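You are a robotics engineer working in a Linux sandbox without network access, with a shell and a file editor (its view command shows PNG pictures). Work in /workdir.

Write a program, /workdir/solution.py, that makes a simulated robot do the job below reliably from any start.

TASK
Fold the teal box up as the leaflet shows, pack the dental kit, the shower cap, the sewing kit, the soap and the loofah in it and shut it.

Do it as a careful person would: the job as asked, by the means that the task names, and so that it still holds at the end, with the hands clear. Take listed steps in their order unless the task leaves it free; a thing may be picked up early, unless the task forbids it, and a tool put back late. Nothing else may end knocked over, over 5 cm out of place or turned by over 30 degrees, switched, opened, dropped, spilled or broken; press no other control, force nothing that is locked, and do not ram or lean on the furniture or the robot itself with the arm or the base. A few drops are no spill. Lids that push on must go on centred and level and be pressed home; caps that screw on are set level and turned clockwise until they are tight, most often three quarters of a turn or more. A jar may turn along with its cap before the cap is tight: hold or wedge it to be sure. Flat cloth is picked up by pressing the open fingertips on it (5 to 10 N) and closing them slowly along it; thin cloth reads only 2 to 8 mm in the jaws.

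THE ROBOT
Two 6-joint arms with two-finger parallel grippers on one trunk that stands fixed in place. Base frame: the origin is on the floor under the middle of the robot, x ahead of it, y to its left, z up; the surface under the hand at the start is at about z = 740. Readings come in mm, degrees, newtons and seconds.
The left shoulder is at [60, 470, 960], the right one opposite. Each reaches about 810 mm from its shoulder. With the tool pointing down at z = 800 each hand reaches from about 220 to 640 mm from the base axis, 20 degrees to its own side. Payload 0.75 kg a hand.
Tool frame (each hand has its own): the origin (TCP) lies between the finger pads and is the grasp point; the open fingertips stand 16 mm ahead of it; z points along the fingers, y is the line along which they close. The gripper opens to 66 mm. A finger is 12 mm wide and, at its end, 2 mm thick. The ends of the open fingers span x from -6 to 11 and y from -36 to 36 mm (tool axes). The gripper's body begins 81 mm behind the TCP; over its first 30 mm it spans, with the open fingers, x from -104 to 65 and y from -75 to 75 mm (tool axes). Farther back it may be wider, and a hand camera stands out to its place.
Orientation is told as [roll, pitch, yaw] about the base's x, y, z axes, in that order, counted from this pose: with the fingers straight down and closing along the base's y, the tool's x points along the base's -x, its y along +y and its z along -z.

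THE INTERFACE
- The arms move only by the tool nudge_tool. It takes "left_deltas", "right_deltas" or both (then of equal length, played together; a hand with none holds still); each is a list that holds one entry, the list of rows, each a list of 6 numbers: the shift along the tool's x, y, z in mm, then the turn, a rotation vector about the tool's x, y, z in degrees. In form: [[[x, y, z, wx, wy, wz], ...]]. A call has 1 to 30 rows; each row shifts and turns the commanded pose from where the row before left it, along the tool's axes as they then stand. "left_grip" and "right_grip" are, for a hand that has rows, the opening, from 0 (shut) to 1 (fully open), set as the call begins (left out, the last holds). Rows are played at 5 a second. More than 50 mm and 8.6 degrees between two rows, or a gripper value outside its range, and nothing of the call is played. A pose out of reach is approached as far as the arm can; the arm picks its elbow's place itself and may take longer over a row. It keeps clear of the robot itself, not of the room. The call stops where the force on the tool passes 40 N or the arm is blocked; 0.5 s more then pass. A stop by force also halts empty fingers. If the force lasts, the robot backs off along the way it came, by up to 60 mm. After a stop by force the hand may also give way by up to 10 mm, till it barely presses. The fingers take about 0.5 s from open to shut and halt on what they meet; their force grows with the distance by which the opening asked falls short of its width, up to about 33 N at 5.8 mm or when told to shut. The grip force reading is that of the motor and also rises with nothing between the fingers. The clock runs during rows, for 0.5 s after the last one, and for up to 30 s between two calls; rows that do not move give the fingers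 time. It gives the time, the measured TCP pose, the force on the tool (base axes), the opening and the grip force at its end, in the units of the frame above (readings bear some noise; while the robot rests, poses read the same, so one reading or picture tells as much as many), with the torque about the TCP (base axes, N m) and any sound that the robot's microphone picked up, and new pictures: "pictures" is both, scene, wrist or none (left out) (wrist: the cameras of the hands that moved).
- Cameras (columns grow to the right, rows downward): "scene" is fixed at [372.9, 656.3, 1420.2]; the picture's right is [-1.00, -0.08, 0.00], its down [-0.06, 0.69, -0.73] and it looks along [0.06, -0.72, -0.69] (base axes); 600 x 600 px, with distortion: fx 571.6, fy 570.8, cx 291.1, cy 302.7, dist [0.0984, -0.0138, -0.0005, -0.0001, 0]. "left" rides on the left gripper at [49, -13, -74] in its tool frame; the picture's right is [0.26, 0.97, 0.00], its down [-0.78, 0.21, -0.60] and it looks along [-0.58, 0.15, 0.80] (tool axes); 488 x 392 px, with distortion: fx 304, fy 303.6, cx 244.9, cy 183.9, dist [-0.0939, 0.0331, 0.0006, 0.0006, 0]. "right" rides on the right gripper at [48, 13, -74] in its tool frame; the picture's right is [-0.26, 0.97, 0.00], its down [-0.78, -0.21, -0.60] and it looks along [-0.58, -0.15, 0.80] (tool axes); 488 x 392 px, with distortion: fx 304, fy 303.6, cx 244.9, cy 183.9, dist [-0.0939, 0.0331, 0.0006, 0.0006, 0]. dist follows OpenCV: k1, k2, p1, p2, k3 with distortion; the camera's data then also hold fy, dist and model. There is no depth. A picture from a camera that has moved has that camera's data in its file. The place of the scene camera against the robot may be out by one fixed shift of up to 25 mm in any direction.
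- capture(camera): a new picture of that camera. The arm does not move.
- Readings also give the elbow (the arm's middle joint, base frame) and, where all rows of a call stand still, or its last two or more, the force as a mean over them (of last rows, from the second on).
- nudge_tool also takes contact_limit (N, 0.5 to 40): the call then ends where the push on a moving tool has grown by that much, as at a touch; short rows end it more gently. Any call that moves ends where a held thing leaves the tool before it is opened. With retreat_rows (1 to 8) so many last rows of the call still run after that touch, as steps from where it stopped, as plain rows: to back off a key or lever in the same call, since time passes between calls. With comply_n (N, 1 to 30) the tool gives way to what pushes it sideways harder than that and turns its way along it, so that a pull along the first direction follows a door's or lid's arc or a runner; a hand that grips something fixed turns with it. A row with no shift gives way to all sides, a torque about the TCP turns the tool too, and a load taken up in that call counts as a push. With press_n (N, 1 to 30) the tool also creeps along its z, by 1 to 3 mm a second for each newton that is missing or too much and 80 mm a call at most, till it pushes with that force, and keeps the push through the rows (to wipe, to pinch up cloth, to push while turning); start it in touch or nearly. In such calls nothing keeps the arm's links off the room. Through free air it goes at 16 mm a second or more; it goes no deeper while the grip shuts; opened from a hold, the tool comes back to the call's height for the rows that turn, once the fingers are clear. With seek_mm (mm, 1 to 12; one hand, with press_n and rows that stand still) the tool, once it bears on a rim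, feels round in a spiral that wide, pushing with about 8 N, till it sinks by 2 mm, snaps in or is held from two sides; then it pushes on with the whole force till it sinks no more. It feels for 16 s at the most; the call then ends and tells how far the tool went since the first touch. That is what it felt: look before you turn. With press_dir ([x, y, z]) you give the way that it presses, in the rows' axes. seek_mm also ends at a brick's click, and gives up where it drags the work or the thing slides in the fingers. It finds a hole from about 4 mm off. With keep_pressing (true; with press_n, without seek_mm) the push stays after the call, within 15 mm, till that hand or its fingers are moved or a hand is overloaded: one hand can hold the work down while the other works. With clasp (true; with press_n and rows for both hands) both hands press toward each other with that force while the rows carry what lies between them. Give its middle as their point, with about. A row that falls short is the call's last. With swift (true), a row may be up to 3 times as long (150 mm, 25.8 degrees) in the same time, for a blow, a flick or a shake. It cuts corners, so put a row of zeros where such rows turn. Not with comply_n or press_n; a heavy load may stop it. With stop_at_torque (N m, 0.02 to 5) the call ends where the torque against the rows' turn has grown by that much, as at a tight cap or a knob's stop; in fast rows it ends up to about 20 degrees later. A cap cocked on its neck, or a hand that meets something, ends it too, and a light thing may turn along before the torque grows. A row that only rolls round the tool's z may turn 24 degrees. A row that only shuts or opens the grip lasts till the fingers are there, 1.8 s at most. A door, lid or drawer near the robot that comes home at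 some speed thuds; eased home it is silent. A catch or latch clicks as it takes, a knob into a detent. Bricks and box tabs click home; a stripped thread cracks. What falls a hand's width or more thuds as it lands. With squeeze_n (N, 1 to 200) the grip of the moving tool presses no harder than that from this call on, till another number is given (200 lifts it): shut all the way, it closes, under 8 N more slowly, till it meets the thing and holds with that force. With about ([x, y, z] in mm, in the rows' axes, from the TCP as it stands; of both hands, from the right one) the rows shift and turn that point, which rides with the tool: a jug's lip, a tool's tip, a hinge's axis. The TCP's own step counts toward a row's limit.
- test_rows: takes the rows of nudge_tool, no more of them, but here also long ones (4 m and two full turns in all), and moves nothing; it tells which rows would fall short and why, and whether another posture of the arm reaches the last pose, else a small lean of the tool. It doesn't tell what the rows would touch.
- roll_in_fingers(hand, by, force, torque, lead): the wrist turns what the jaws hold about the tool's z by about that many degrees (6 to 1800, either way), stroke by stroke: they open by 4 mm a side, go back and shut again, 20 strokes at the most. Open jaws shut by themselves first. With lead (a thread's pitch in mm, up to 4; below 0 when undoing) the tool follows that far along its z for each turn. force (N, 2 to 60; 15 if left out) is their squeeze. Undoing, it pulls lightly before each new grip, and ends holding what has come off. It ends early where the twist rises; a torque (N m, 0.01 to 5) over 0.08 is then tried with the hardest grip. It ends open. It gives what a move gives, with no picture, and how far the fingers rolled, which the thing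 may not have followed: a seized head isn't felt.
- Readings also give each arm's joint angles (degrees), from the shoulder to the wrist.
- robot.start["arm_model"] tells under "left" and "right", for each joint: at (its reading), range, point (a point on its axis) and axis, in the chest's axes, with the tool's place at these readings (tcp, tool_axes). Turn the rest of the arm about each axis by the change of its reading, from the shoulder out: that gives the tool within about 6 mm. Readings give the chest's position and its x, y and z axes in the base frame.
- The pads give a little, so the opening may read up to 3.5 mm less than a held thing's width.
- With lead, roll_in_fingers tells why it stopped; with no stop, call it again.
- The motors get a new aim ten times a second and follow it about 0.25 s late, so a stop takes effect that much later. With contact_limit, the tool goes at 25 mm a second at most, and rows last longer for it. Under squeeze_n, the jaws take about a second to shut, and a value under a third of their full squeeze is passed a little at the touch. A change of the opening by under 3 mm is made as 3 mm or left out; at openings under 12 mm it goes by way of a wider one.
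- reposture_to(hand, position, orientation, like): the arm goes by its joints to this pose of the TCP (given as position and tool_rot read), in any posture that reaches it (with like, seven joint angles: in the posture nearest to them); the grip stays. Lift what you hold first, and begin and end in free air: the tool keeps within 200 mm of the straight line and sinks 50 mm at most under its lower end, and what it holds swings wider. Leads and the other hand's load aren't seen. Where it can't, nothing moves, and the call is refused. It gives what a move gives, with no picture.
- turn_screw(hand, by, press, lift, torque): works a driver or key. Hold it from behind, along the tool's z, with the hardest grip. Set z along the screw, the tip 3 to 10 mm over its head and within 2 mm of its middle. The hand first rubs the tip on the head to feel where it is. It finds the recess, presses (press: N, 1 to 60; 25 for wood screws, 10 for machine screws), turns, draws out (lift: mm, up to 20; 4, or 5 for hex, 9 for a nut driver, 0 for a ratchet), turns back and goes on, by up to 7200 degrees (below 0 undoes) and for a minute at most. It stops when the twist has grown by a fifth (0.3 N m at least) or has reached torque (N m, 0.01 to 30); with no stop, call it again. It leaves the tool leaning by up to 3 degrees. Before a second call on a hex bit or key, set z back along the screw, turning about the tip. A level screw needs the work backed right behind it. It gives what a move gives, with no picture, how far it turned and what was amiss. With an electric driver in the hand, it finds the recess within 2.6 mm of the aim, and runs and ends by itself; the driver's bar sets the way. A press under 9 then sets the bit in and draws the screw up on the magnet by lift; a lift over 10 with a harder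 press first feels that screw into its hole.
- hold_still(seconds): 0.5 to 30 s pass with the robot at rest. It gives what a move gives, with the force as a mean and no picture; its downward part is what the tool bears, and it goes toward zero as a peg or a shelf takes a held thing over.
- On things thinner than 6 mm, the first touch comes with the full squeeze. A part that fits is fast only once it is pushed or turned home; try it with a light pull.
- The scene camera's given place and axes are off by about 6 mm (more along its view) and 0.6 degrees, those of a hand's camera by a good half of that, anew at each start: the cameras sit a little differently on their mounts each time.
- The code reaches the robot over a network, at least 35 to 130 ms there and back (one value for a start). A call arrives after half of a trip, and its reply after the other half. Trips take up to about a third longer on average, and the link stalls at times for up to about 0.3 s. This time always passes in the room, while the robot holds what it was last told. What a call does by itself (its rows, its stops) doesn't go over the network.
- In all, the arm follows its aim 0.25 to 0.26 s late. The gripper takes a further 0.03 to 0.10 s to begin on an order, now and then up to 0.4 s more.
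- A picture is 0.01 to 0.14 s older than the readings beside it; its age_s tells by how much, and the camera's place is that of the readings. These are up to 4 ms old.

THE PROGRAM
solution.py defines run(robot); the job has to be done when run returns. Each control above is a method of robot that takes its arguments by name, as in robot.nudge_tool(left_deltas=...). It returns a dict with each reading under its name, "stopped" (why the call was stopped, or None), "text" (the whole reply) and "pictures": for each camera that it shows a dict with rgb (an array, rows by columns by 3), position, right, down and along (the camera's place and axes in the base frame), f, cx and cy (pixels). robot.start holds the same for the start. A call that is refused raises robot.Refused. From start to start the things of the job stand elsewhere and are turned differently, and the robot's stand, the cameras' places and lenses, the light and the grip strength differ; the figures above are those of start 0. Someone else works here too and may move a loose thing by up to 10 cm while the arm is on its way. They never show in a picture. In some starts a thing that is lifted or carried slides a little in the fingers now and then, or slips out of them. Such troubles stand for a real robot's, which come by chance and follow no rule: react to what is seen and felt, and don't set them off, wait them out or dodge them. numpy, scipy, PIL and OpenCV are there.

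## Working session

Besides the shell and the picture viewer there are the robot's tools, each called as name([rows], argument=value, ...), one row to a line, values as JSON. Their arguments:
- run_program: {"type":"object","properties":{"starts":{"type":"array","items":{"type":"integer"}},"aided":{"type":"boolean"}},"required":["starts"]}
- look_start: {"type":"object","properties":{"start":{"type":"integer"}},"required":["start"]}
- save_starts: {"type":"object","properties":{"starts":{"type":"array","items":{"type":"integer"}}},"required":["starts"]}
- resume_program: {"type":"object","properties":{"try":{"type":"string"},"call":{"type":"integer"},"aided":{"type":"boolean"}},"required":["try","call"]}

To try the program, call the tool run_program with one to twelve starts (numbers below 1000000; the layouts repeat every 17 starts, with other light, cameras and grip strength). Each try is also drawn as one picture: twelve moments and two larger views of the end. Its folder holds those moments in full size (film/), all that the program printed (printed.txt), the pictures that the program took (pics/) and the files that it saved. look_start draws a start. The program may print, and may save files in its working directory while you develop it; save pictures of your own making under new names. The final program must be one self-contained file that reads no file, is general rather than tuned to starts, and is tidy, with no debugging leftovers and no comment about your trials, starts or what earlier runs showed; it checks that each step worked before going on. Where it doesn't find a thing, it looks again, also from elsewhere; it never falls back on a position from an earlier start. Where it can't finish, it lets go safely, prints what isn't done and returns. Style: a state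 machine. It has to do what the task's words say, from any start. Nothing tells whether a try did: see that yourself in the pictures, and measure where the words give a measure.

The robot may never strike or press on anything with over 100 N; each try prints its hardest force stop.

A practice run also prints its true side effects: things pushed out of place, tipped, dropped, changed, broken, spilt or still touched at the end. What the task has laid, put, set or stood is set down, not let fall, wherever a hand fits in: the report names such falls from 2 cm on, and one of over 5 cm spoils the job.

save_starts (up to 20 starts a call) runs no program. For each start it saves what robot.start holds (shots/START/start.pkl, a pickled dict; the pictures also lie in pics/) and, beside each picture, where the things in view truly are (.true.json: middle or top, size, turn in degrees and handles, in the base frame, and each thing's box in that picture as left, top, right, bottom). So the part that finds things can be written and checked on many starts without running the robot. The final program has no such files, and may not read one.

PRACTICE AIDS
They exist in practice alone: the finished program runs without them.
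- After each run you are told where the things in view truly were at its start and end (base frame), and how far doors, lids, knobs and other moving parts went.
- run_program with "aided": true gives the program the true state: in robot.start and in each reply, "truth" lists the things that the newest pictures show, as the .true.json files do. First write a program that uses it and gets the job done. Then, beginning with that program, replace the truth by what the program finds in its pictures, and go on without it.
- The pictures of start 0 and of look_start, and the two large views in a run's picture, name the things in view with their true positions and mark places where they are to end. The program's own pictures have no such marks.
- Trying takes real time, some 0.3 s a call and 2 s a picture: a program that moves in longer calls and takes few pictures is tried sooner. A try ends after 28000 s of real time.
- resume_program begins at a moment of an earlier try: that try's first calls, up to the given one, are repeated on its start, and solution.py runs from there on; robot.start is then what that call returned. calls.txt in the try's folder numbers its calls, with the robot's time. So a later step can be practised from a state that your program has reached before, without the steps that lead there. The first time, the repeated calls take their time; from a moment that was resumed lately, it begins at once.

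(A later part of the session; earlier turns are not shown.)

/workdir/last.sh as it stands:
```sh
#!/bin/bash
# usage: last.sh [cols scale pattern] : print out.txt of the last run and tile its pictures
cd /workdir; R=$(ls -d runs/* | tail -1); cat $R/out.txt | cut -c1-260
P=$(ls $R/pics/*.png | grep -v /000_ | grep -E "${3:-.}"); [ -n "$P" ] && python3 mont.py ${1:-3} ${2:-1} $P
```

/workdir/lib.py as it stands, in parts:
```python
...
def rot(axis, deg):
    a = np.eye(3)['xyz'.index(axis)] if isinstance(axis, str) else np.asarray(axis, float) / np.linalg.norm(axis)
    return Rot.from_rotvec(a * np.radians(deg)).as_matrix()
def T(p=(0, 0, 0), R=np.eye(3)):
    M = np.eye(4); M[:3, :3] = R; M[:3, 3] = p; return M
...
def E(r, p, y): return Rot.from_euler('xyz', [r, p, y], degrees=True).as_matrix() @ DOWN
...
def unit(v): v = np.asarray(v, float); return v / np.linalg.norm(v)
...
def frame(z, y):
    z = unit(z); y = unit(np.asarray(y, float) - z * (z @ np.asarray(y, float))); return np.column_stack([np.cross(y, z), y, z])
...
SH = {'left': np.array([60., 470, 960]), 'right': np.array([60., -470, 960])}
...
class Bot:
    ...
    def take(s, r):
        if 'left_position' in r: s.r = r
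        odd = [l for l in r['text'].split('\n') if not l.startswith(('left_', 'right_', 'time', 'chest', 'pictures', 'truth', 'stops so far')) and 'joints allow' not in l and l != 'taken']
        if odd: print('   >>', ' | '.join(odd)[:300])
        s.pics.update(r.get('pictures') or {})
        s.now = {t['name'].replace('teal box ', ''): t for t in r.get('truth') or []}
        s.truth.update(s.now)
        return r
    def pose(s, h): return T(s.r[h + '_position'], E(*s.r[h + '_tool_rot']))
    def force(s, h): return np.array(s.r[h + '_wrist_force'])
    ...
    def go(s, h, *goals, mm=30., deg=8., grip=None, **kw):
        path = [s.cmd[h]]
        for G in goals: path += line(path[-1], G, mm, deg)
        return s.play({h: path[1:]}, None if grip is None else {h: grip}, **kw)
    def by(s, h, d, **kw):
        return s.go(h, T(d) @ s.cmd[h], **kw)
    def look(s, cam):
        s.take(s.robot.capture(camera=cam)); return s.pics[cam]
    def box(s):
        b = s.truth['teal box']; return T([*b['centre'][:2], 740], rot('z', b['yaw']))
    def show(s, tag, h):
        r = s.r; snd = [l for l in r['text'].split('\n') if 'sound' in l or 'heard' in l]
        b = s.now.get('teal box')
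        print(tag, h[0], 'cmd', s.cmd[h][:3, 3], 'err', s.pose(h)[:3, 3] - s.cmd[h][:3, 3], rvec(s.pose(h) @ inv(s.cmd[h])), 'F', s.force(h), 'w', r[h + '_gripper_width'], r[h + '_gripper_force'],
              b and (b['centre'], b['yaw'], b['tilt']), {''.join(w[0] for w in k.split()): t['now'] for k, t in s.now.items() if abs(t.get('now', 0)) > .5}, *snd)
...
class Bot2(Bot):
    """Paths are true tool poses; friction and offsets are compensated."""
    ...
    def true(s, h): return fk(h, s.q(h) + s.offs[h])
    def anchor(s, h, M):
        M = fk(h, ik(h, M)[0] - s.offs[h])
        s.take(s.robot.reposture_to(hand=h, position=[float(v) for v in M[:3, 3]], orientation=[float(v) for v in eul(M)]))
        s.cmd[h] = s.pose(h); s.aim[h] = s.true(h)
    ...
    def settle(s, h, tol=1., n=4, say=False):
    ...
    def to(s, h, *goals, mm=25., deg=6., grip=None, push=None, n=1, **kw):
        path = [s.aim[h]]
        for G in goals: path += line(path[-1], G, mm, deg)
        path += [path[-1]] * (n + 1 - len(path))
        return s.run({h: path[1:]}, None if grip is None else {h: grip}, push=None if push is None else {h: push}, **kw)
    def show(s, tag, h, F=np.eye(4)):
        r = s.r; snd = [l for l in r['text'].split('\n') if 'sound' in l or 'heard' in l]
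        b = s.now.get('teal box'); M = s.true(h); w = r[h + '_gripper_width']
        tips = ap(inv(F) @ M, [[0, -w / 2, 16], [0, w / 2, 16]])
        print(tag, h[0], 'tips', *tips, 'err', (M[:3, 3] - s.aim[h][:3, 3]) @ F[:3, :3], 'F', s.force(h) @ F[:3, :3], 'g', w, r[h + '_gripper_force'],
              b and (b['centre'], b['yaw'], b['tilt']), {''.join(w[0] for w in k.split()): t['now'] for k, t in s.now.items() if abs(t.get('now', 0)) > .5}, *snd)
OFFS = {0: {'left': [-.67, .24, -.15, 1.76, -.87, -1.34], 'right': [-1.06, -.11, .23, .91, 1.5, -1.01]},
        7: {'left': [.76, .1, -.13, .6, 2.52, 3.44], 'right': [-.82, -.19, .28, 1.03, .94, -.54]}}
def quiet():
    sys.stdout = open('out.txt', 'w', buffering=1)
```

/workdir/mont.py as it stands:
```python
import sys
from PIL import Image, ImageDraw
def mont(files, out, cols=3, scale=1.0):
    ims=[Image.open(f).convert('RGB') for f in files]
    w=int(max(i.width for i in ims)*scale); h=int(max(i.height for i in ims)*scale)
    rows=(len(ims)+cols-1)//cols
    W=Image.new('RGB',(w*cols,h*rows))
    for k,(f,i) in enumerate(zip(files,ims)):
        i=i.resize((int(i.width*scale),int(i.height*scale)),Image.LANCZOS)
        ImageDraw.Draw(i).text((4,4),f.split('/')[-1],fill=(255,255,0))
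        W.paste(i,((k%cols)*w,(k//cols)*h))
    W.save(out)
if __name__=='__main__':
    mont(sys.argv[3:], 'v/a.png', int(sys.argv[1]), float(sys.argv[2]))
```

```bash
cd /workdir && ./last.sh 3 1
```

```text
 l tips [-9.6 -0.3 38.2] [56.3 -0.2 36.2] err [ 1.3 -0.2 -1.7] F [ 10.3 -12.7  -4.5] g 66.0 0.1 ([379.0, 50.0, 741.0], 11.0, 0) {}
down l tips [-9.1 -0.1  5.2] [56.8  0.   3.3] err [1.8 0.  2.4] F [ 0.8 -0.5  2.8] g 66.0 0.0 ([379.0, 50.0, 741.0], 11.0, 0) {}
press l tips [-9.1  0.1  3. ] [56.9  0.1  1.1] err [1.8 0.2 0.2] F [ 2.1 -3.6 12.4] g 66.0 0.0 ([379.0, 50.0, 741.0], 11.0, 0) {}
press l tips [-9.1 -0.1  2.7] [56.4 -0.2  0.8] err [ 1.6 -0.1 -0.1] F [ 1.2  2.  28.9] g 65.5 0.1 ([379.0, 50.0, 741.0], 11.0, 0) {}
close l tips [-9.3  0.5  2.8] [47.7  0.4  0.8] err [-1.   0.4 -0.1] F [ 4.5 -1.9 17.6] g 57.0 12.1 ([377.0, 50.0, 741.0], 12.0, 0) {}
close l tips [-9.4  0.6  2.8] [47.6  0.4  0.8] err [-1.1  0.5 -0.1] F [ 6.1 -2.  16.8] g 57.0 12.4 ([377.0, 50.0, 741.0], 12.0, 0) {}
th4 l tips [-9.2  0.9  3. ] [47.8  0.7  3.8] err [-0.9  0.8 -0.2] F [ 8.5 -6.7 17.9] g 57.0 11.7 ([377.0, 50.0, 741.0], 12.0, 0) {'rs': 3.3}
th8 l tips [-9.4  0.9  3.2] [47.3  0.8  7.1] err [-1.   0.8 -0.2] F [ 8.6 -7.3 18. ] g 56.8 11.1 ([377.0, 50.0, 741.0], 12.0, 0) {'rs': 6.8}
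th12 l tips [-9.6  0.9  3. ] [46.5  0.8  9.9] err [-1.2  0.9 -0.6] F [ 7.9 -6.3 19. ] g 56.5 10.9 ([377.0, 50.0, 741.0], 12.0, 0) {'rs': 10.5}
th16 l tips [-9.6  1.   3.3] [46.   0.9 13.5] err [-1.   1.1 -0.4] F [ 8.7 -7.6 17.4] g 56.5 10.4 ([377.0, 50.0, 741.0], 12.0, 0) {'rs': 14.2}
th20 l tips [-9.9  0.9  3.4] [44.5  0.9 16.8] err [-1.4  0.9 -0.5] F [ 8.6 -7.4 17.4] g 56.0 12.7 ([377.0, 50.0, 741.0], 12.0, 0) {'rs': 18.1}
th25 l tips [-8.5  1.2  3.4] [36.5  1.4 17.6] err [-3.8  1.3 -2.1] F [ 2.  -5.4 18.3] g 47.2 0.6 ([377.0, 50.0, 741.0], 12.0, 0) {'rs': 3.8}
th30 l tips [-5.9  0.5  3.7] [3.2 0.4 7.2] err [-18.    0.2  -9.1] F [-2.7  0.5 18.1] g 9.8 0.1 ([380.0, 50.0, 741.0], 12.0, 0) {'rs': 3.8}
ease l tips [17.2  2.7 10.4] [17.2  2.7 10.4] err [ 0.2  2.7 -4.2] F [-0.9  2.1 -2.3] g 0.0 2.1 ([385.0, 49.0, 742.0], 12.0, 0) {'rs': 3.8}
open l tips [-3.4  2.6  4.1] [56.5  3.3 29.3] err [7. 3. 1.] F [-1.2  4.5  6.5] g 65.0 0.0 ([381.0, 49.0, 741.0], 12.0, 0) {'rs': 3.8}
open l tips [-3.4  2.7  4.1] [56.5  3.3 29.3] err [7.  3.  0.9] F [-1.6  4.1  7.3] g 65.0 0.1 ([381.0, 49.0, 741.0], 12.0, 0) {'rs': 3.8}
up l tips [-29.9   0.4  73.2] [36.1  0.4 73.3] err [1.1 0.5 3.2] F [-5.9  8.6  0.7] g 66.0 0.1 ([376.0, 50.0, 742.0], 12.0, 0) {'rs': 3.8}
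 l tips [-29.9   0.4  73.2] [36.1  0.4 73.3] err [1.1 0.5 3.2] F [-5.9  8.6  0.7] g 66.0 0.1 ([376.0, 50.0, 742.0], 12.0, 0) {'rs': 3.8}
```

```bash
cd /workdir && cat > solution.py <<'E'
import sys; sys.path.insert(0, '/workdir')
from lib import *
def run(robot):
    quiet()
    b = Bot2(robot, OFFS[7]); h = 'left'; L = 51.5; d = 11
    b.anchor('right', T([330, -330, 950], E(0, 0, 30)))
    b.anchor('left', T([400, 200, 950], E(0, 0, -60)))
    def tool(u, w, lean, width):
        R = rot('y', -lean) @ frame([0, 0, -1], [1, 0, 0])
        return F @ T([u, 0, w], R) @ T([0, width / 2, -16])
    def push(bias, V, width): return [*(F[:3, :3] @ [-bias, 0, -V]), 0, -width / 2, 16]
    def edge(th):
        c, s = np.cos(np.radians(th)), np.sin(np.radians(th))
        return np.array([d + L * c + 1.5 * s, L * s - 1.5 * c - 1.5])
    def ang(): return b.truth['right side']['now']
    for k, (ths, N) in enumerate((((8, 14, 17, 19), 11), ((12, 20, 30, 40, 50, 58), 12))):
        F = b.box() @ T([101.5, 45, 0]); th0 = ang()
        b.to(h, tool(-d, 30, -2.5, 66), grip=1, free=k == 0); b.settle(h, n=5); b.show('', h, F)
        b.to(h, tool(-d, 10, -2.5, 66), mm=5); b.to(h, tool(-d, 3, -2.5, 66), mm=2)
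        b.to(h, tool(-d, 3, -2.5, 66), n=2, push=push(0, 8, 66))
        b.to(h, tool(-d, 3, -2.5, 66), n=3, push=push(2, 24, 66)); b.show('press', h, F)
        e = edge(th0); a = e @ [np.sin(np.radians(2.5)), np.cos(np.radians(2.5))]
        b.to(h, tool(-d, 3, -2.5, e[0] - 2), n=6, grip=0, squeeze_n=N, push=push(3, 24, e[0])); b.show('close', h, F)
        for th in ths:
            e = edge(th); r = np.hypot(*e); lean = np.degrees(np.arctan2(e[1], e[0]) - np.arcsin(a / r)); w = np.sqrt(r * r - a * a) - 2
            b.to(h, tool(-d, 3, lean, w), deg=2, push=push(3, 24, w)); b.show('th%d' % th, h, F)
            if b.r[h + '_gripper_width'] < 30: break
        b.look('left')
        b.to(h, tool(-d, 3, lean, 66), n=3, grip=1, push=push(0, 10, 66)); b.show('open', h, F)
        b.to(h, tool(-d, 3, lean, 66), n=2, push=push(0, 0, 66))
        b.to(h, tool(-d, 8, lean, 66), tool(-d, 30, 0, 66), mm=8); b.show('up', h, F)
    F = b.box() @ T([101.5, 45, 0]); d = 4
    b.to(h, tool(-d, 10, 0, 66), mm=5); b.to(h, tool(-d, 3, 0, 66), mm=2)
    b.to(h, tool(-d, 3, 0, 66), n=2, push=push(0, 12, 66), squeeze_n=200); b.show('press', h, F)
    for w in (50, 45, 40, 35, 30, 25, 20, 16, 12):
        b.to(h, tool(-d, 3, 0, w), n=3, grip=w / 66, push=push(0, 12, w)); b.show('w%d' % w, h, F)
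    b.look('left')
    b.to(h, tool(-d, 3, 0, 3), n=4, grip=0, squeeze_n=15, push=push(0, 8, 3)); b.show('shut', h, F)
    for lean in (8, 16, 22):
        b.to(h, tool(-d, 3, lean, 3), deg=3); b.show('lean%d' % lean, h, F)
    b.look('left'); b.look('scene')
    b.to(h, tool(-d, 3, 8, 3), deg=3); b.show('back', h, F)
    b.to(h, tool(-d - 12, 8, 8, 30), n=3, grip=30 / 66, push=push(0, 0, 30)); b.show('open', h, F)
    b.to(h, tool(-d - 20, 90, 0, 30), mm=15); b.show('up', h, F)
    b.take(robot.hold_still(seconds=20)); b.look('left'); b.show('', h, F)
E
```

```text
(no output)
```

run_program(starts=[7], aided=true)

```text
start 7: the program ran to its end; ended at 96 s after 62 calls; force stops 0; side effects: none; picture: runs/020_start7/film.png
truly, at the start (base frame, mm): teal box middle [379.0, 50.0, 741.0], turned 11.0 degrees; dental kit middle [334.0, -379.0, 758.0], turned 101.0 degrees; teal box inside top [379.0, 52.0, 743.0], turned 11.0 degrees; shower cap middle [424.0, -411.0, 758.0], turned 101.0 degrees; sewing kit middle [406.0, -317.0, 756.0], turned 101.0 degrees; soap middle [510.0, -395.0, 757.0], turned 101.0 degrees; loofah middle [492.0, -300.0, 759.0], turned 101.0 degrees; teal box left front ear middle [277.0, -85.0, 741.0], turned to -0.0 degrees (shut 90.0, open 0.0); teal box left side middle [255.0, 25.0, 741.0], turned to 0.0 degrees (shut 90.0, open 0.0); teal box front wall middle [402.0, -60.0, 741.0], turned to -0.0 degrees (shut 90.0, open 0.0); teal box wall top middle [407.0, -88.0, 741.0], turned to -0.0 degrees (shut 90.0, open 0.0); teal box inner wall middle [413.0, -116.0, 741.0], turned to -0.0 degrees (shut 90.0, open 0.0); teal box left back ear middle [233.0, 135.0, 741.0], turned to 0.0 degrees (shut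 90.0, open 0.0); teal box back wall middle [357.0, 160.0, 741.0], turned to -0.0 degrees (shut 90.0, open 0.0); teal box right front ear middle [526.0, -35.0, 741.0], turned to -0.0 degrees (shut 90.0, open 0.0); teal box right side middle [504.0, 75.0, 741.0], turned to 0.0 degrees (shut 90.0, open 0.0)
truly, at the end (base frame, mm): teal box middle [334.0, 47.0, 742.0], turned 11.0 degrees; dental kit middle [334.0, -379.0, 758.0], turned 101.0 degrees; teal box inside top [333.0, 49.0, 743.0], turned 11.0 degrees; shower cap middle [424.0, -411.0, 758.0], turned 101.0 degrees; sewing kit middle [406.0, -317.0, 756.0], turned 101.0 degrees; soap middle [510.0, -395.0, 757.0], turned 101.0 degrees; loofah middle [492.0, -300.0, 759.0], turned 101.0 degrees; teal box right side middle [457.0, 70.0, 752.0], turned to 24.0 degrees (shut 90.0, open 0.0); teal box right back ear middle [436.0, 180.0, 752.0], turned to -0.2 degrees (shut 90.0, open 0.0); teal box right front ear middle [477.0, -40.0, 752.0], turned to -0.3 degrees (shut 90.0, open 0.0); teal box back wall middle [313.0, 157.0, 742.0], turned to -0.0 degrees (shut 90.0, open 0.0); teal box right lid wing middle [408.0, 287.0, 742.0], turned to 0.0 degrees (shut 90.0, open 0.0); teal box front wall middle [354.0, -63.0, 742.0], turned to 0.0 degrees (shut 90.0, open 0.0); sundries board middle [425.0, -362.0, 744.0], turned 101.0 degrees; teal box wall top middle [360.0, -92.0, 742.0], turned to 0.0 degrees (shut 90.0, open 0.0); teal box lid middle [293.0, 263.0, 741.0], turned to 0.0 degrees (shut 90.0, open 0.0)
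truly, parts that move: teal box left front ear turns from 90 (shut) to 0 (open) degrees: -0 at the start, -0 to -0 on the way, -0 at the end; teal box left side turns from 90 (shut) to 0 (open) degrees: 0 at the start, 0 to 0 on the way, 0 at the end; teal box front wall turns from 90 (shut) to 0 (open) degrees: -0 at the start, -0 to 0.1 on the way, 0 at the end; teal box wall top turns from 90 (shut) to 0 (open) degrees: -0 at the start, -0 to -0 on the way, 0 at the end; teal box inner wall turns from 90 (shut) to 0 (open) degrees: -0 at the start, -0 to -0 on the way, -0 at the end; teal box left back ear turns from 90 (shut) to 0 (open) degrees: 0 at the start, 0 to 0 on the way, 0 at the end; teal box back wall turns from 90 (shut) to 0 (open) degrees: -0 at the start, -0 to 0.1 on the way, -0 at the end; teal box right front ear turns from 90 (shut) to 0 (open) degrees: -0 at the start, -0.3 to -0 on the way, -0.3 at the end
```

```bash
cd /workdir && ./last.sh 3 .8
```

```text
 l tips [-13.    3.2  28.6] [52.9  3.2 25.2] err [-1.8  3.  -1.7] F [ 0.6 -0.3 -3.2] g 66.0 0.1 ([379.0, 50.0, 741.0], 11.0, 0) {}
press l tips [-10.2   0.2   2.7] [55.2  0.1  0.1] err [ 0.4  0.2 -0.1] F [ 1.3  0.6 30.4] g 65.5 0.0 ([379.0, 50.0, 741.0], 11.0, 0) {}
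close l tips [-11.4   1.6   2.9] [47.6  1.7  0.3] err [-1.1  1.6 -0.1] F [ 7.6 -6.3 19.4] g 59.0 10.7 ([377.0, 51.0, 741.0], 12.0, 0) {}
th8 l tips [-11.5   1.6   3. ] [47.2  1.7  6.8] err [-1.2  1.6 -0.3] F [ 7.8 -6.9 20.1] g 58.8 10.4 ([377.0, 51.0, 741.0], 12.0, 0) {'rs': 7.6}
th14 l tips [-11.5   1.8   3.1] [46.3  1.8 12. ] err [-1.2  1.9 -0.2] F [ 7.5 -7.6 19.8] g 58.5 10.4 ([377.0, 51.0, 741.0], 12.0, 0) {'rs': 13.4}
th17 l tips [-11.6   1.8   3.3] [45.6  1.8 14.4] err [-1.2  1.7 -0.1] F [ 7.3 -6.7 20.7] g 58.2 9.7 ([377.0, 51.0, 741.0], 12.0, 0) {'rs': 16.1}
th19 l tips [-11.7   1.8   3.1] [44.8  2.  16. ] err [-1.4  1.8 -0.3] F [ 7.2 -7.  20.5] g 58.0 9.5 ([377.0, 51.0, 741.0], 12.0, 0) {'rs': 18.1}
open l tips [-12.5   2.1   4.1] [51.8  1.6 19. ] err [-1.4  1.8  1. ] F [-6.5  8.9  2.5] g 66.0 0.1 ([376.0, 51.0, 741.0], 12.0, 0) {'rs': 2.2}
up l tips [-10.9   1.1  30.4] [55.1  0.7 30.6] err [0.  0.8 0.5] F [-7.4  9.3  1.7] g 66.0 0.1 ([376.0, 51.0, 742.0], 12.0, 0) {'rs': 2.2}
 l tips [-10.8   0.8  30.5] [55.1  0.6 27.3] err [0.2 0.7 0.3] F [-2.3  3.8  1.1] g 66.0 0.0 ([376.0, 51.0, 742.0], 12.0, 0) {'rs': 2.2}
press l tips [-11.6   1.2   2.5] [54.3  1.  -0.3] err [-0.6  1.  -0.5] F [ 5.5 -4.3 32.9] g 66.0 0.1 ([376.0, 51.0, 741.0], 12.0, 0) {'rs': 2.2}
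close l tips [-11.8   1.6   3. ] [48.6  1.3  0.4] err [-0.9  1.4 -0. ] F [ 8.6 -8.7 19.1] g 60.5 12.9 ([375.0, 50.0, 741.0], 12.0, 0) {'rs': 2.4}
th12 l tips [-12.    1.5   2.9] [47.8  1.3  8.3] err [-0.9  1.4 -0.3] F [ 7.6 -6.1 20.7] g 60.0 11.3 ([375.0, 50.0, 741.0], 12.0, 0) {'rs': 11.7}
th20 l tips [-12.3   1.6   3.2] [46.   1.4 15.4] err [-1.2  1.5  0. ] F [ 8.3 -8.8 19.5] g 59.5 10.8 ([375.0, 50.0, 741.0], 12.0, 0) {'rs': 19.9}
th30 l tips [-12.4   1.4   3.5] [42.9  1.1 23.4] err [-1.1  1.3  0.2] F [ 7.5 -7.6 20.3] g 58.8 11.0 ([375.0, 50.0, 741.0], 12.0, 0) {'rs': 29.6}
th40 l tips [-6.3  2.6  4.2] [35.3  2.8 27. ] err [ 0.3  2.6 -1.4] F [ 6.5 -6.6 18.6] g 47.5 9.1 ([369.0, 50.0, 741.0], 12.0, 0) {'rs': 31.0}
th50 l tips [-7.   2.2  4.5] [31.   2.3 33. ] err [ 0.8  2.3 -1.3] F [ 5.  -3.2 18. ] g 47.5 11.9 ([369.0, 50.0, 741.0], 12.0, 0) {'rs': 38.9}
th58 l tips [-7.3  2.1  4.6] [26.5  2.2 37.6] err [ 1.   2.1 -1.2] F [ 2.8 -0.6 30.2] g 47.2 12.2 ([369.0, 50.0, 741.0], 12.0, 0) {'rs': 46.2}
open l tips [-7.8  2.7  4.3] [37.8  1.8 49.9] err [2.4 2.2 0.8] F [-0.5  2.5  6.3] g 64.5 0.0 ([368.0, 51.0, 741.0], 12.0, 0) {'rs': 18.1}
up l tips [-10.5   2.1  30.4] [55.5  2.  30.5] err [0.5 2.1 0.5] F [-7.   9.1  2.3] g 66.0 0.0 ([367.0, 50.0, 742.0], 12.0, 0) {'rs': 18.1}
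press l tips [-3.7  0.8  3.1] [62.3  0.7  3.1] err [0.3 0.7 0.1] F [-1.3  1.9 20.4] g 66.0 0.0 ([367.0, 50.0, 741.0], 12.0, 0) {'rs': 18.1}
w50 l tips [-1.5  0.9  3. ] [48.7  0.9  3.3] err [2.5 1.  0.2] F [ 7.6 -9.3  7.3] g 50.2 1.0 ([369.0, 51.0, 741.0], 12.0, 0) {'rs': 18.8}
w45 l tips [-0.3  1.5  3. ] [46.7  1.7  3.2] err [4.6 1.7 0.1] F [ 9.1 -9.9  6.9] g 47.0 4.3 ([367.0, 51.0, 741.0], 12.0, 0) {'rs': 19.3}
w40 l tips [0.1 2.4 4.2] [43.6  2.7  4.6] err [5.7 2.7 1.4] F [ 9.9 -9.3  8.9] g 43.5 6.4 ([364.0, 52.0, 741.0], 12.0, 0) {'rs': 20.8}
w35 l tips [2.5 2.7 6.4] [40.7  3.3  6.7] err [8.  3.1 3.6] F [ 9.2 -9.4  9.4] g 38.2 6.7 ([362.0, 52.0, 741.0], 12.0, 0) {'rs': 23.3}
w30 l tips [4.6 3.1 8.3] [38.6  3.6  8.7] err [10.4  3.6  5.5] F [ 9.6 -8.8 10.4] g 34.0 8.5 ([361.0, 53.0, 741.0], 12.0, 0) {'rs': 26.3}
w25 l tips [5.3 3.4 9.4] [37.1  4.1  9.8] err [12.4  4.   6.6] F [ 7.2 -4.4 10.5] g 31.8 14.7 ([360.0, 52.0, 741.0], 12.0, 0) {'rs': 27.8}
w20 l tips [ 6.6  3.7 11.7] [34.8  4.3 12.2] err [14.4  4.2  9. ] F [ 9.7 -7.7 12.9] g 28.2 17.6 ([359.0, 53.0, 741.0], 12.0, 0) {'rs': 30.8}
w16 l tips [ 5.8  4.  11.8] [34.   4.6 12.3] err [15.6  4.6  9.1] F [11.2 -8.  13.1] g 28.2 17.7 ([358.0, 53.0, 741.0], 12.0, 0) {'rs': 30.9}
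w12 l tips [ 4.3  4.6 11.7] [32.3  5.2 12.2] err [16.   5.2  9. ] F [10.2 -7.9 12.9] g 28.0 17.7 ([356.0, 53.0, 741.0], 12.0, 0) {'rs': 31.0}
shut l tips [ 0.6  5.  12.5] [27.8  5.6 12.9] err [16.5  5.5  9.7] F [0.9 2.7 7.7] g 27.2 11.4 ([352.0, 53.0, 742.0], 12.0, 0) {'rs': 32.0}
lean8 l tips [-1.5  4.2 14.8] [25.2  4.8 18.8] err [14.2  4.7 13.6] F [ 5.4 -1.6 15.3] g 27.0 11.9 ([351.0, 52.0, 741.0], 12.0, 0) {'rs': 39.7}
lean16 l tips [-3.1  3.3 16.4] [22.8  3.8 24.1] err [12.2  3.7 16.8] F [ 0.6  2.1 20.5] g 27.0 12.6 ([352.0, 52.0, 741.0], 12.0, 0) {'rs': 47.7}
lean22 l tips [-3.7  1.1 17.4] [21.2  1.5 28. ] err [11.1  1.5 19.1] F [-1.9  3.2 24.7] g 27.0 12.2 ([353.0, 50.0, 741.0], 11.0, 0) {'rs': 53.9}
back l tips [-0.4  1.  14.5] [26.2  1.2 19. ] err [15.   1.5 13.5] F [-0.8  6.3 21.4] g 27.0 12.4 ([353.0, 50.0, 741.0], 11.0, 0) {'rs': 40.2}
open l tips [-7.8  3.  11.6] [23.9  3.4 16.2] err [9.1 3.2 3.8] F [ 4.2 -4.6 -1.7] g 32.0 3.8 ([346.0, 50.0, 741.0], 12.0, 0) {'rs': 32.2}
up l tips [-23.2   1.5  87.3] [ 6.8  1.2 87.2] err [ 0.8  1.2 -2.7] F [ 0.4 -0.3 -4. ] g 30.0 0.0 ([334.0, 47.0, 742.0], 11.0, 0) {'rs': 24.0}
 l tips [-23.4   1.5  87.4] [ 6.6  1.2 87.3] err [ 0.7  1.3 -2.6] F [ 0.4 -0.7 -4.7] g 30.0 0.1 ([334.0, 47.0, 742.0], 11.0, 0) {'rs': 24.0}
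```

```bash
cd /workdir && tail -4 runs/020_start7/calls.txt | cut -c1-200; cat > solution.py <<'E'
import sys; sys.path.insert(0, '/workdir')
from lib import *
def run(robot):
    quiet()
    b = Bot2(robot, OFFS[7]); h = 'left'; L = 51.5; B = b.box()
    b.anchor('left', T([440, 130, 860], E(0, 0, -79)))
    b.anchor('right', T([300, -60, 860], E(0, 0, 60)))
    H = B @ T([-40, -60, 5.5], rot('z', 50) @ E(0, -20, 0)) @ T([0, 0, -16])
    b.to('right', T([0, 0, 25]) @ H, grip=0, free=True); b.settle('right')
    b.to('right', H, mm=5); b.to('right', H, n=4, push=[*(B[:3, :3] @ [3, 0, -24]), 0, 0, 16]); b.show('hold', 'right', B)
    F = b.box() @ T([101.5, 20, 0])
    def tool(u, w, phi=8):
        return F @ T([u, 0, w], rot('y', phi) @ frame([0, 0, -1], [1, 0, 0])) @ T([0, -33, -16])
    def ang(): return b.truth['right side']['now']
    def ft():
        p = b.true(h)[:3, 3] - SH[h]; t = unit([-p[1], p[0], 0]); return b.force(h) @ t / (F[:3, 0] @ t)
    def push(N): return [*(F[:3, :3] @ [-N, 0, 0]), 0, 33, 16]
    def at(th):
        c, s = np.cos(np.radians(th)), np.sin(np.radians(th))
        z = min(28, L * s - 16) if th < 90 else 28
        return tool(min(L * c + 1.5 * s - 2.5, (z - 1.5) * c / s + 1.5 / s), z)
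    b.to(h, tool(56, 70), grip=1, free=True); b.to(h, tool(56, 5), mm=10); b.show('', h, F)
    for goal, wait in ((60, 0), (60, 10), (90, 0), (90, 10), (110, 0), (125, 0), (125, 10)):
        th0 = th = ang(); N = 0
        b.to(h, at(th), mm=6, push=push(0))
        for i in range(12):
            th = min(goal, th + 12); N = min(N + 4, 9) if th < goal else N + .3 * (goal - ang()) * (i > 2) * .5
            b.to(h, at(th), mm=4, push=push(N)); print('  %.1f F %.1f t %.1f' % (ang(), ft(), b.r['time']), end='')
            if ang() > goal - 2: break
        if wait: b.take(robot.hold_still(seconds=wait)); print('  waited %.1f F %.1f' % (ang(), ft()), end='')
        print(); b.show('top', h, F)
        b.to(h, at(max(24, goal - 50)), mm=8, push=push(0)); b.to(h, T(F[:3, 0] * 8) @ b.aim[h]); a = ang()
        b.take(robot.hold_still(seconds=3)); print('goal', goal, 'rest', a, ang(), 'F %.1f' % ft())
    b.look('left'); b.look('right'); b.look('scene')
E
```

```text
59 73.2 s nudge_tool
60 75.0 s nudge_tool
61 95.5 s hold_still
62 95.6 s capture
```

resume_program(try="runs/020_start7", call=62, aided=true)

```text
start 7: the program ran to its end; ended at 212 s after 66 calls; force stops 0; side effects: welcome is still touched; picture: runs/021_start7/film.png
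truly, at the start (base frame, mm): teal box middle [379.0, 50.0, 741.0], turned 11.0 degrees; dental kit middle [334.0, -379.0, 758.0], turned 101.0 degrees; teal box inside top [379.0, 52.0, 743.0], turned 11.0 degrees; shower cap middle [424.0, -411.0, 758.0], turned 101.0 degrees; sewing kit middle [406.0, -317.0, 756.0], turned 101.0 degrees; soap middle [510.0, -395.0, 757.0], turned 101.0 degrees; loofah middle [492.0, -300.0, 759.0], turned 101.0 degrees; teal box left front ear middle [277.0, -85.0, 741.0], turned to -0.0 degrees (shut 90.0, open 0.0); teal box left side middle [255.0, 25.0, 741.0], turned to 0.0 degrees (shut 90.0, open 0.0); teal box front wall middle [402.0, -60.0, 741.0], turned to -0.0 degrees (shut 90.0, open 0.0); teal box wall top middle [407.0, -88.0, 741.0], turned to -0.0 degrees (shut 90.0, open 0.0); teal box inner wall middle [413.0, -116.0, 741.0], turned to -0.0 degrees (shut 90.0, open 0.0); teal box left back ear middle [233.0, 135.0, 741.0], turned to 0.0 degrees (shut 90.0, open 0.0); teal box back wall middle [357.0, 160.0, 741.0], turned to -0.0 degrees (shut 90.0, open 0.0); teal box right front ear middle [526.0, -35.0, 741.0], turned to -0.0 degrees (shut 90.0, open 0.0); teal box right side middle [504.0, 75.0, 741.0], turned to 0.0 degrees (shut 90.0, open 0.0)
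truly, at the end (base frame, mm): teal box middle [334.0, 48.0, 741.0], turned 11.0 degrees; dental kit middle [334.0, -379.0, 758.0], turned 101.0 degrees; teal box inside top [334.0, 50.0, 743.0], turned 11.0 degrees; shower cap middle [424.0, -411.0, 758.0], turned 101.0 degrees; sewing kit middle [406.0, -317.0, 756.0], turned 101.0 degrees; soap middle [510.0, -395.0, 757.0], turned 101.0 degrees; loofah middle [492.0, -300.0, 759.0], turned 101.0 degrees; teal box right side middle [440.0, 69.0, 766.0], turned to 74.6 degrees (shut 90.0, open 0.0); teal box front wall middle [355.0, -62.0, 742.0], turned to 0.0 degrees (shut 90.0, open 0.0); teal box wall top middle [361.0, -90.0, 742.0], turned to -0.0 degrees (shut 90.0, open 0.0); teal box left front ear middle [231.0, -86.0, 742.0], turned to 0.1 degrees (shut 90.0, open 0.0); teal box right back ear middle [419.0, 179.0, 766.0], turned to -0.2 degrees (shut 90.0, open 0.0); teal box left side middle [209.0, 24.0, 742.0], turned to 0.0 degrees (shut 90.0, open 0.0); teal box inner wall middle [366.0, -118.0, 742.0], turned to -0.0 degrees (shut 90.0, open 0.0); teal box right front ear middle [462.0, -41.0, 766.0], turned to -0.3 degrees (shut 90.0, open 0.0); teal box back wall middle [313.0, 159.0, 742.0], turned to -0.0 degrees (shut 90.0, open 0.0)
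truly, parts that move: teal box left front ear turns from 90 (shut) to 0 (open) degrees: -0 at the start, -0 to 0.1 on the way, 0.1 at the end; teal box left side turns from 90 (shut) to 0 (open) degrees: 0 at the start, 0 to 0 on the way, 0 at the end; teal box front wall turns from 90 (shut) to 0 (open) degrees: -0 at the start, -0 to 0.1 on the way, 0 at the end; teal box wall top turns from 90 (shut) to 0 (open) degrees: -0 at the start, -0 to -0 on the way, -0 at the end; teal box inner wall turns from 90 (shut) to 0 (open) degrees: -0 at the start, -0 to -0 on the way, -0 at the end; teal box left back ear turns from 90 (shut) to 0 (open) degrees: 0 at the start, 0 to 0.1 on the way, 0.1 at the end; teal box back wall turns from 90 (shut) to 0 (open) degrees: -0 at the start, -0 to 0.1 on the way, -0 at the end; teal box right front ear turns from 90 (shut) to 0 (open) degrees: -0 at the start, -0.3 to -0 on the way, -0.3 at the end
```

```bash
cd /workdir && ./last.sh 3 .8
```

```text
hold r tips [-40.3 -60.3   6.6] [-40.3 -60.3   6.6] err [-0.3 -0.3  1.1] F [-0.5  2.6 27.8] g 0.0 16.6 ([334.0, 49.0, 741.0], 11.0, 0) {'rs': 24.0}
 l tips [-4.9 -3.3 31.1] [60.7 -3.7 23.3] err [ 4.2 -3.  17.6] F [-0.  -0.1  2.7] g 66.0 0.0 ([334.0, 49.0, 741.0], 11.0, 0) {'rs': 24.0}
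  47.0 F 5.4 t 112.9  58.8 F 7.7 t 114.2
top l tips [-39.    0.3  45.5] [26.4  1.  36.8] err [ 5.6  1.  14.3] F [ 9.  -2.  -4.1] g 66.0 0.1 ([334.0, 49.0, 741.0], 11.0, 0) {'rs': 58.8}
goal 60 rest 47.5 47.4 F 2.7
  63.7 F 4.7 t 121.7  waited 64.1 F 4.1
top l tips [-43.9   1.7  45.2] [21.5  2.5 36.4] err [4.  2.3 8.2] F [ 8.6 -7.1 -5.4] g 66.0 0.1 ([334.0, 49.0, 741.0], 11.0, 0) {'rs': 64.1}
goal 60 rest 50.6 50.4 F 0.9
  67.1 F 4.5 t 140.0  82.6 F 4.3 t 141.0  95.7 F 6.9 t 142.0
top l tips [-68.   -4.2  50.9] [-2.6 -4.  41.8] err [-4.9 -3.8 13.8] F [11.5 -8.  -0.7] g 66.0 0.1 ([334.0, 49.0, 741.0], 11.0, 0) {'rs': 95.7}
goal 90 rest 48.2 48.1 F 0.3
  69.9 F 3.0 t 149.4  84.6 F 4.1 t 150.4  95.8 F 5.2 t 151.3  waited 96.8 F 4.2
top l tips [-68.6  -5.1  50.8] [-3.3 -5.3 41.3] err [-7.4 -4.8 13.5] F [ 9.2 -8.7 -2.1] g 66.0 0.1 ([334.0, 48.0, 741.0], 11.0, 0) {'rs': 96.8}
goal 90 rest 55.9 55.9 F -1.0
  76.7 F 2.2 t 169.4  93.8 F 4.5 t 170.5  110.0 F 5.1 t 171.7
top l tips [-77.9  -5.3  48.6] [-12.6  -5.8  39.4] err [-9.9 -5.3 11.4] F [10.1 -9.  -2.8] g 66.0 0.0 ([334.0, 48.0, 741.0], 11.0, 0) {'rs': 110.0}
goal 110 rest 58.7 58.6 F 0.2
  79.8 F 1.7 t 179.0  94.7 F 5.0 t 180.0  113.9 F 4.8 t 181.1  120.5 F 5.9 t 182.3  124.1 F 8.0 t 183.4
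top l tips [-89.9  -1.3  50. ] [-24.6  -1.3  40.4] err [ 1.4 -0.9 12.6] F [13.  -9.3 -3.1] g 66.0 0.0 ([334.0, 48.0, 741.0], 11.0, 0) {'rs': 124.1}
goal 125 rest 67.7 67.5 F 0.3
  85.1 F 3.3 t 191.0  107.8 F 3.1 t 192.2  118.5 F 4.4 t 193.3  122.5 F 8.2 t 194.5  126.2 F 10.9 t 195.4  waited 126.2 F 9.9
top l tips [-92.6   0.5  49.9] [-27.2   1.   40.7] err [ 3.6  1.1 12.7] F [13.1 -6.1 -1.2] g 66.0 0.0 ([334.0, 48.0, 741.0], 11.0, 0) {'rs': 126.2}
goal 125 rest 74.6 74.6 F -0.3
```

```bash
cd /workdir && tail -2 runs/021_start7/calls.txt | cut -c1-200; cat > solution.py <<'E'
import sys; sys.path.insert(0, '/workdir')
from lib import *
def run(robot):
    quiet()
    b = Bot(robot); h = 'left'; F = b.box(); u = F[:3, 0]
    def ang(): return b.truth['right side']['now']
    def ft():
        p = b.pose(h)[:3, 3] - SH[h]; t = unit([-p[1], p[0], 0]); return b.force(h) @ t / (F[:3, 0] @ t)
    home = b.cmd[h]
    for wait in (30, 30, 60, 120, 240):
        for i in range(30):
            b.by(h, -u * min(20, 1 + .7 * (121 - ang())), mm=6); print('%.0f:%.1f' % (ang(), ft()), end=' ')
            if ang() > 120: break
        t = time.time()
        for i in range(wait // 30): b.take(robot.hold_still(seconds=30))
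        print('held %.1f F %.1f real %.1f' % (ang(), ft(), time.time() - t))
        b.go(h, home, mm=8); a = ang(); b.take(robot.hold_still(seconds=5)); print('wait', wait, 'rest', a, ang(), 'F %.1f' % ft())
    b.take(robot.hold_still(seconds=30)); b.take(robot.hold_still(seconds=30)); print(ang())
E
```

```text
127 212.0 s capture
128 212.0 s capture
```

resume_program(try="runs/021_start7", call=128, aided=true)

```text
start 7: the program ran to its end; ended at 822 s after 48 calls; force stops 0; side effects: welcome is still touched; picture: runs/022_start7/film.png
truly, at the start (base frame, mm): teal box middle [379.0, 50.0, 741.0], turned 11.0 degrees; dental kit middle [334.0, -379.0, 758.0], turned 101.0 degrees; teal box inside top [379.0, 52.0, 743.0], turned 11.0 degrees; shower cap middle [424.0, -411.0, 758.0], turned 101.0 degrees; sewing kit middle [406.0, -317.0, 756.0], turned 101.0 degrees; soap middle [510.0, -395.0, 757.0], turned 101.0 degrees; loofah middle [492.0, -300.0, 759.0], turned 101.0 degrees; teal box left front ear middle [277.0, -85.0, 741.0], turned to -0.0 degrees (shut 90.0, open 0.0); teal box left side middle [255.0, 25.0, 741.0], turned to 0.0 degrees (shut 90.0, open 0.0); teal box front wall middle [402.0, -60.0, 741.0], turned to -0.0 degrees (shut 90.0, open 0.0); teal box wall top middle [407.0, -88.0, 741.0], turned to -0.0 degrees (shut 90.0, open 0.0); teal box inner wall middle [413.0, -116.0, 741.0], turned to -0.0 degrees (shut 90.0, open 0.0); teal box left back ear middle [233.0, 135.0, 741.0], turned to 0.0 degrees (shut 90.0, open 0.0); teal box back wall middle [357.0, 160.0, 741.0], turned to -0.0 degrees (shut 90.0, open 0.0); teal box right front ear middle [526.0, -35.0, 741.0], turned to -0.0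 degrees (shut 90.0, open 0.0); teal box right side middle [504.0, 75.0, 741.0], turned to 0.0 degrees (shut 90.0, open 0.0)
truly, at the end (base frame, mm): teal box middle [333.0, 48.0, 741.0], turned 12.0 degrees; dental kit middle [334.0, -379.0, 758.0], turned 101.0 degrees; teal box inside top [333.0, 50.0, 743.0], turned 12.0 degrees; shower cap middle [424.0, -411.0, 758.0], turned 101.0 degrees; sewing kit middle [406.0, -317.0, 756.0], turned 101.0 degrees; soap middle [510.0, -395.0, 757.0], turned 101.0 degrees; loofah middle [492.0, -300.0, 759.0], turned 101.0 degrees; teal box right side middle [439.0, 70.0, 766.0], turned to 74.6 degrees (shut 90.0, open 0.0); teal box front wall middle [356.0, -62.0, 741.0], turned to 0.0 degrees (shut 90.0, open 0.0); teal box wall top middle [362.0, -90.0, 742.0], turned to -0.0 degrees (shut 90.0, open 0.0); teal box left front ear middle [232.0, -88.0, 742.0], turned to 0.0 degrees (shut 90.0, open 0.0); teal box right back ear middle [416.0, 180.0, 766.0], turned to -0.1 degrees (shut 90.0, open 0.0); teal box left side middle [209.0, 22.0, 741.0], turned to 0.0 degrees (shut 90.0, open 0.0); teal box inner wall middle [368.0, -118.0, 742.0], turned to -0.0 degrees (shut 90.0, open 0.0); teal box right front ear middle [462.0, -40.0, 766.0], turned to -0.2 degrees (shut 90.0, open 0.0); teal box back wall middle [310.0, 158.0, 741.0], turned to -0.0 degrees (shut 90.0, open 0.0)
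truly, parts that move: teal box left front ear turns from 90 (shut) to 0 (open) degrees: -0 at the start, -0 to 0.1 on the way, 0 at the end; teal box left side turns from 90 (shut) to 0 (open) degrees: 0 at the start, 0 to 0 on the way, 0 at the end; teal box front wall turns from 90 (shut) to 0 (open) degrees: -0 at the start, -0 to -0 on the way, 0 at the end; teal box wall top turns from 90 (shut) to 0 (open) degrees: -0 at the start, -0 to -0 on the way, -0 at the end; teal box inner wall turns from 90 (shut) to 0 (open) degrees: -0 at the start, -0 to -0 on the way, -0 at the end; teal box left back ear turns from 90 (shut) to 0 (open) degrees: 0 at the start, 0 to 0 on the way, 0 at the end; teal box back wall turns from 90 (shut) to 0 (open) degrees: -0 at the start, -0 to -0 on the way, -0 at the end; teal box right front ear turns from 90 (shut) to 0 (open) degrees: -0 at the start, -0.3 to -0 on the way, -0.2 at the end
```

```bash
cd /workdir && ./last.sh 3 .8
```

```text
80:1.4 106:4.0 118:2.9 120:5.3 held 120.5 F 4.0 real 46.6
wait 30 rest 74.6 74.6 F -0.8
80:1.9 104:3.5 118:4.2 120:4.6 held 120.7 F 3.5 real 46.1
wait 30 rest 74.6 74.6 F -1.4
80:1.8 105:2.3 118:3.6 121:4.5 held 120.8 F 3.9 real 92.3
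wait 60 rest 74.6 74.6 F -1.1
80:2.2 105:3.9 118:4.7 121:4.2 held 121.3 F 4.9 real 187.7
wait 120 rest 74.6 74.6 F -1.7
80:2.3 106:2.4 117:4.3 121:4.8 held 121.2 F 4.0 real 378.5
wait 240 rest 74.6 74.6 F -0.1
74.6
```

```bash
cd /workdir
cat > solution.py <<'E'
import sys; sys.path.insert(0, '/workdir')
from lib import *
def run(robot):
    quiet()
    b = Bot2(robot, OFFS[7]); h = 'left'; L = 51.5; d = 11
    b.anchor('right', T([330, -330, 950], E(0, 0, 30)))
    b.anchor('left', T([400, 200, 950], E(0, 0, -60)))
    def tool(u, w, lean, width):
        R = rot('y', -lean) @ frame([0, 0, -1], [1, 0, 0])
        return F @ T([u, 0, w], R) @ T([0, width / 2, -16])
    def push(bias, V, width): return [*(F[:3, :3] @ [-bias, 0, -V]), 0, -width / 2, 16]
    def edge(th):
        c, s = np.cos(np.radians(th)), np.sin(np.radians(th))
        return np.array([d + L * c + 1.5 * s, L * s - 1.5 * c - 1.5])
    def ang(): return b.truth['right side']['now']
    for k, (ths, N) in enumerate((((8, 16, 24, 32, 40, 50, 60), 6),)):
        F = b.box() @ T([101.5, 45, 0]); th0 = ang()
        b.to(h, tool(-d, 30, -2.5, 66), grip=1, free=k == 0); b.settle(h, n=5); b.show('', h, F)
        b.to(h, tool(-d, 10, -2.5, 66), mm=5); b.to(h, tool(-d, 3, -2.5, 66), mm=2)
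        b.to(h, tool(-d, 3, -2.5, 66), n=2, push=push(0, 8, 66))
        b.to(h, tool(-d, 3, -2.5, 66), n=3, push=push(1, 22, 66)); b.show('press', h, F)
        e = edge(th0); a = e @ [np.sin(np.radians(2.5)), np.cos(np.radians(2.5))]
        b.to(h, tool(-d, 3, -2.5, e[0] - 1), n=6, grip=0, squeeze_n=N, push=push(2, 22, e[0])); b.show('close', h, F)
        for th in ths:
            e = edge(th); r = np.hypot(*e); lean = np.degrees(np.arctan2(e[1], e[0]) - np.arcsin(a / r)); w = np.sqrt(r * r - a * a) - 1
            b.to(h, tool(-d, 3, lean, w), deg=2, push=push(2, 22, w)); b.show('th%d' % th, h, F)
            if b.r[h + '_gripper_width'] < 30: break
        b.to(h, tool(-d, 3, lean, w), n=15, pictures='scene')
        b.to(h, tool(-d, 3, lean, 66), n=3, grip=1, push=push(0, 10, 66)); b.show('open', h, F)
        b.to(h, tool(-d, 3, lean, 66), n=2, push=push(0, 0, 66))
        b.to(h, tool(-d, 8, lean, 66), tool(-d, 15, 0, 66), mm=8); b.show('up', h, F)
    F = b.box() @ T([101.5, 45, 0]); d = 6
    b.to(h, tool(-d, 10, -2.5, 66), mm=5); b.to(h, tool(-d, 3, -2.5, 66), mm=2)
    b.to(h, tool(-d, 3, -2.5, 66), n=2, push=push(0, 18, 66), squeeze_n=200); b.show('press', h, F)
    for w in (54, 48, 42, 36, 30, 24, 18, 12):
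        b.to(h, tool(-d, 3, -2.5, w), n=2, grip=w / 66, push=push(0, 18, w)); b.show('w%d' % w, h, F)
    b.look('left')
    b.to(h, tool(-2, 3, 0, 3), n=4, grip=0, squeeze_n=15, push=push(0, 6, 3)); b.show('shut', h, F)
    for lean in (10, 20, 30):
        b.to(h, tool(-2, 3, lean, 3), deg=3); b.show('lean%d' % lean, h, F)
    b.to(h, b.aim[h], n=20, pictures='both')
    b.to(h, tool(-2, 3, -10, 3), deg=6); b.show('back', h, F)
    b.to(h, tool(-6, 8, -10, 20), n=3, grip=20 / 66, push=push(0, 0, 20)); b.show('open', h, F)
    b.to(h, tool(10, 90, -10, 20), mm=15); b.show('up', h, F)
    b.look('left'); b.show('', h, F)
E
```

```text
(no output)
```

run_program(starts=[7], aided=true)

```text
start 7: the program ran to its end; ended at 58 s after 41 calls; force stops 0; side effects: none; picture: runs/023_start7/film.png
truly, at the start (base frame, mm): teal box middle [379.0, 50.0, 741.0], turned 11.0 degrees; dental kit middle [334.0, -379.0, 758.0], turned 101.0 degrees; teal box inside top [379.0, 52.0, 743.0], turned 11.0 degrees; shower cap middle [424.0, -411.0, 758.0], turned 101.0 degrees; sewing kit middle [406.0, -317.0, 756.0], turned 101.0 degrees; soap middle [510.0, -395.0, 757.0], turned 101.0 degrees; loofah middle [492.0, -300.0, 759.0], turned 101.0 degrees; teal box left front ear middle [277.0, -85.0, 741.0], turned to -0.0 degrees (shut 90.0, open 0.0); teal box left side middle [255.0, 25.0, 741.0], turned to 0.0 degrees (shut 90.0, open 0.0); teal box front wall middle [402.0, -60.0, 741.0], turned to -0.0 degrees (shut 90.0, open 0.0); teal box wall top middle [407.0, -88.0, 741.0], turned to -0.0 degrees (shut 90.0, open 0.0); teal box inner wall middle [413.0, -116.0, 741.0], turned to -0.0 degrees (shut 90.0, open 0.0); teal box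 left back ear middle [233.0, 135.0, 741.0], turned to 0.0 degrees (shut 90.0, open 0.0); teal box back wall middle [357.0, 160.0, 741.0], turned to -0.0 degrees (shut 90.0, open 0.0); teal box right front ear middle [526.0, -35.0, 741.0], turned to -0.0 degrees (shut 90.0, open 0.0); teal box right side middle [504.0, 75.0, 741.0], turned to 0.0 degrees (shut 90.0, open 0.0)
truly, at the end (base frame, mm): teal box middle [355.0, 50.0, 742.0], turned 11.0 degrees; dental kit middle [334.0, -379.0, 758.0], turned 101.0 degrees; teal box inside top [355.0, 51.0, 743.0], turned 11.0 degrees; shower cap middle [424.0, -411.0, 758.0], turned 101.0 degrees; sewing kit middle [406.0, -317.0, 756.0], turned 101.0 degrees; soap middle [510.0, -395.0, 757.0], turned 101.0 degrees; loofah middle [492.0, -300.0, 759.0], turned 101.0 degrees; teal box right side middle [480.0, 74.0, 741.0], turned to -0.0 degrees (shut 90.0, open 0.0); teal box right back ear middle [458.0, 184.0, 742.0], turned to 0.8 degrees (shut 90.0, open 0.0); teal box right front ear middle [501.0, -37.0, 742.0], turned to 0.5 degrees (shut 90.0, open 0.0); teal box back wall middle [334.0, 160.0, 742.0], turned to -0.0 degrees (shut 90.0, open 0.0); teal box right lid wing middle [427.0, 290.0, 742.0], turned to 0.0 degrees (shut 90.0, open 0.0); welcome box leaflet middle [721.0, 97.0, 873.0], turned -88.0 degrees; sundries board middle [425.0, -362.0, 744.0], turned 101.0 degrees; teal box front wall middle [376.0, -61.0, 742.0], turned to 0.0 degrees (shut 90.0, open 0.0); teal box wall top middle [382.0, -89.0, 742.0], turned to -0.0 degrees (shut 90.0, open 0.0)
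truly, parts that move: teal box left front ear turns from 90 (shut) to 0 (open) degrees: -0 at the start, -0 to -0 on the way, -0 at the end; teal box left side turns from 90 (shut) to 0 (open) degrees: 0 at the start, 0 to 0 on the way, 0 at the end; teal box front wall turns from 90 (shut) to 0 (open) degrees: -0 at the start, -0 to 0.1 on the way, 0 at the end; teal box wall top turns from 90 (shut) to 0 (open) degrees: -0 at the start, -0 to -0 on the way, -0 at the end; teal box inner wall turns from 90 (shut) to 0 (open) degrees: -0 at the start, -0 to -0 on the way, -0 at the end; teal box left back ear turns from 90 (shut) to 0 (open) degrees: 0 at the start, 0 to 0 on the way, 0 at the end; teal box back wall turns from 90 (shut) to 0 (open) degrees: -0 at the start, -0 to -0 on the way, -0 at the end; teal box right front ear turns from 90 (shut) to 0 (open) degrees: -0 at the start, -0 to 0.5 on the way, 0.5 at the end
```

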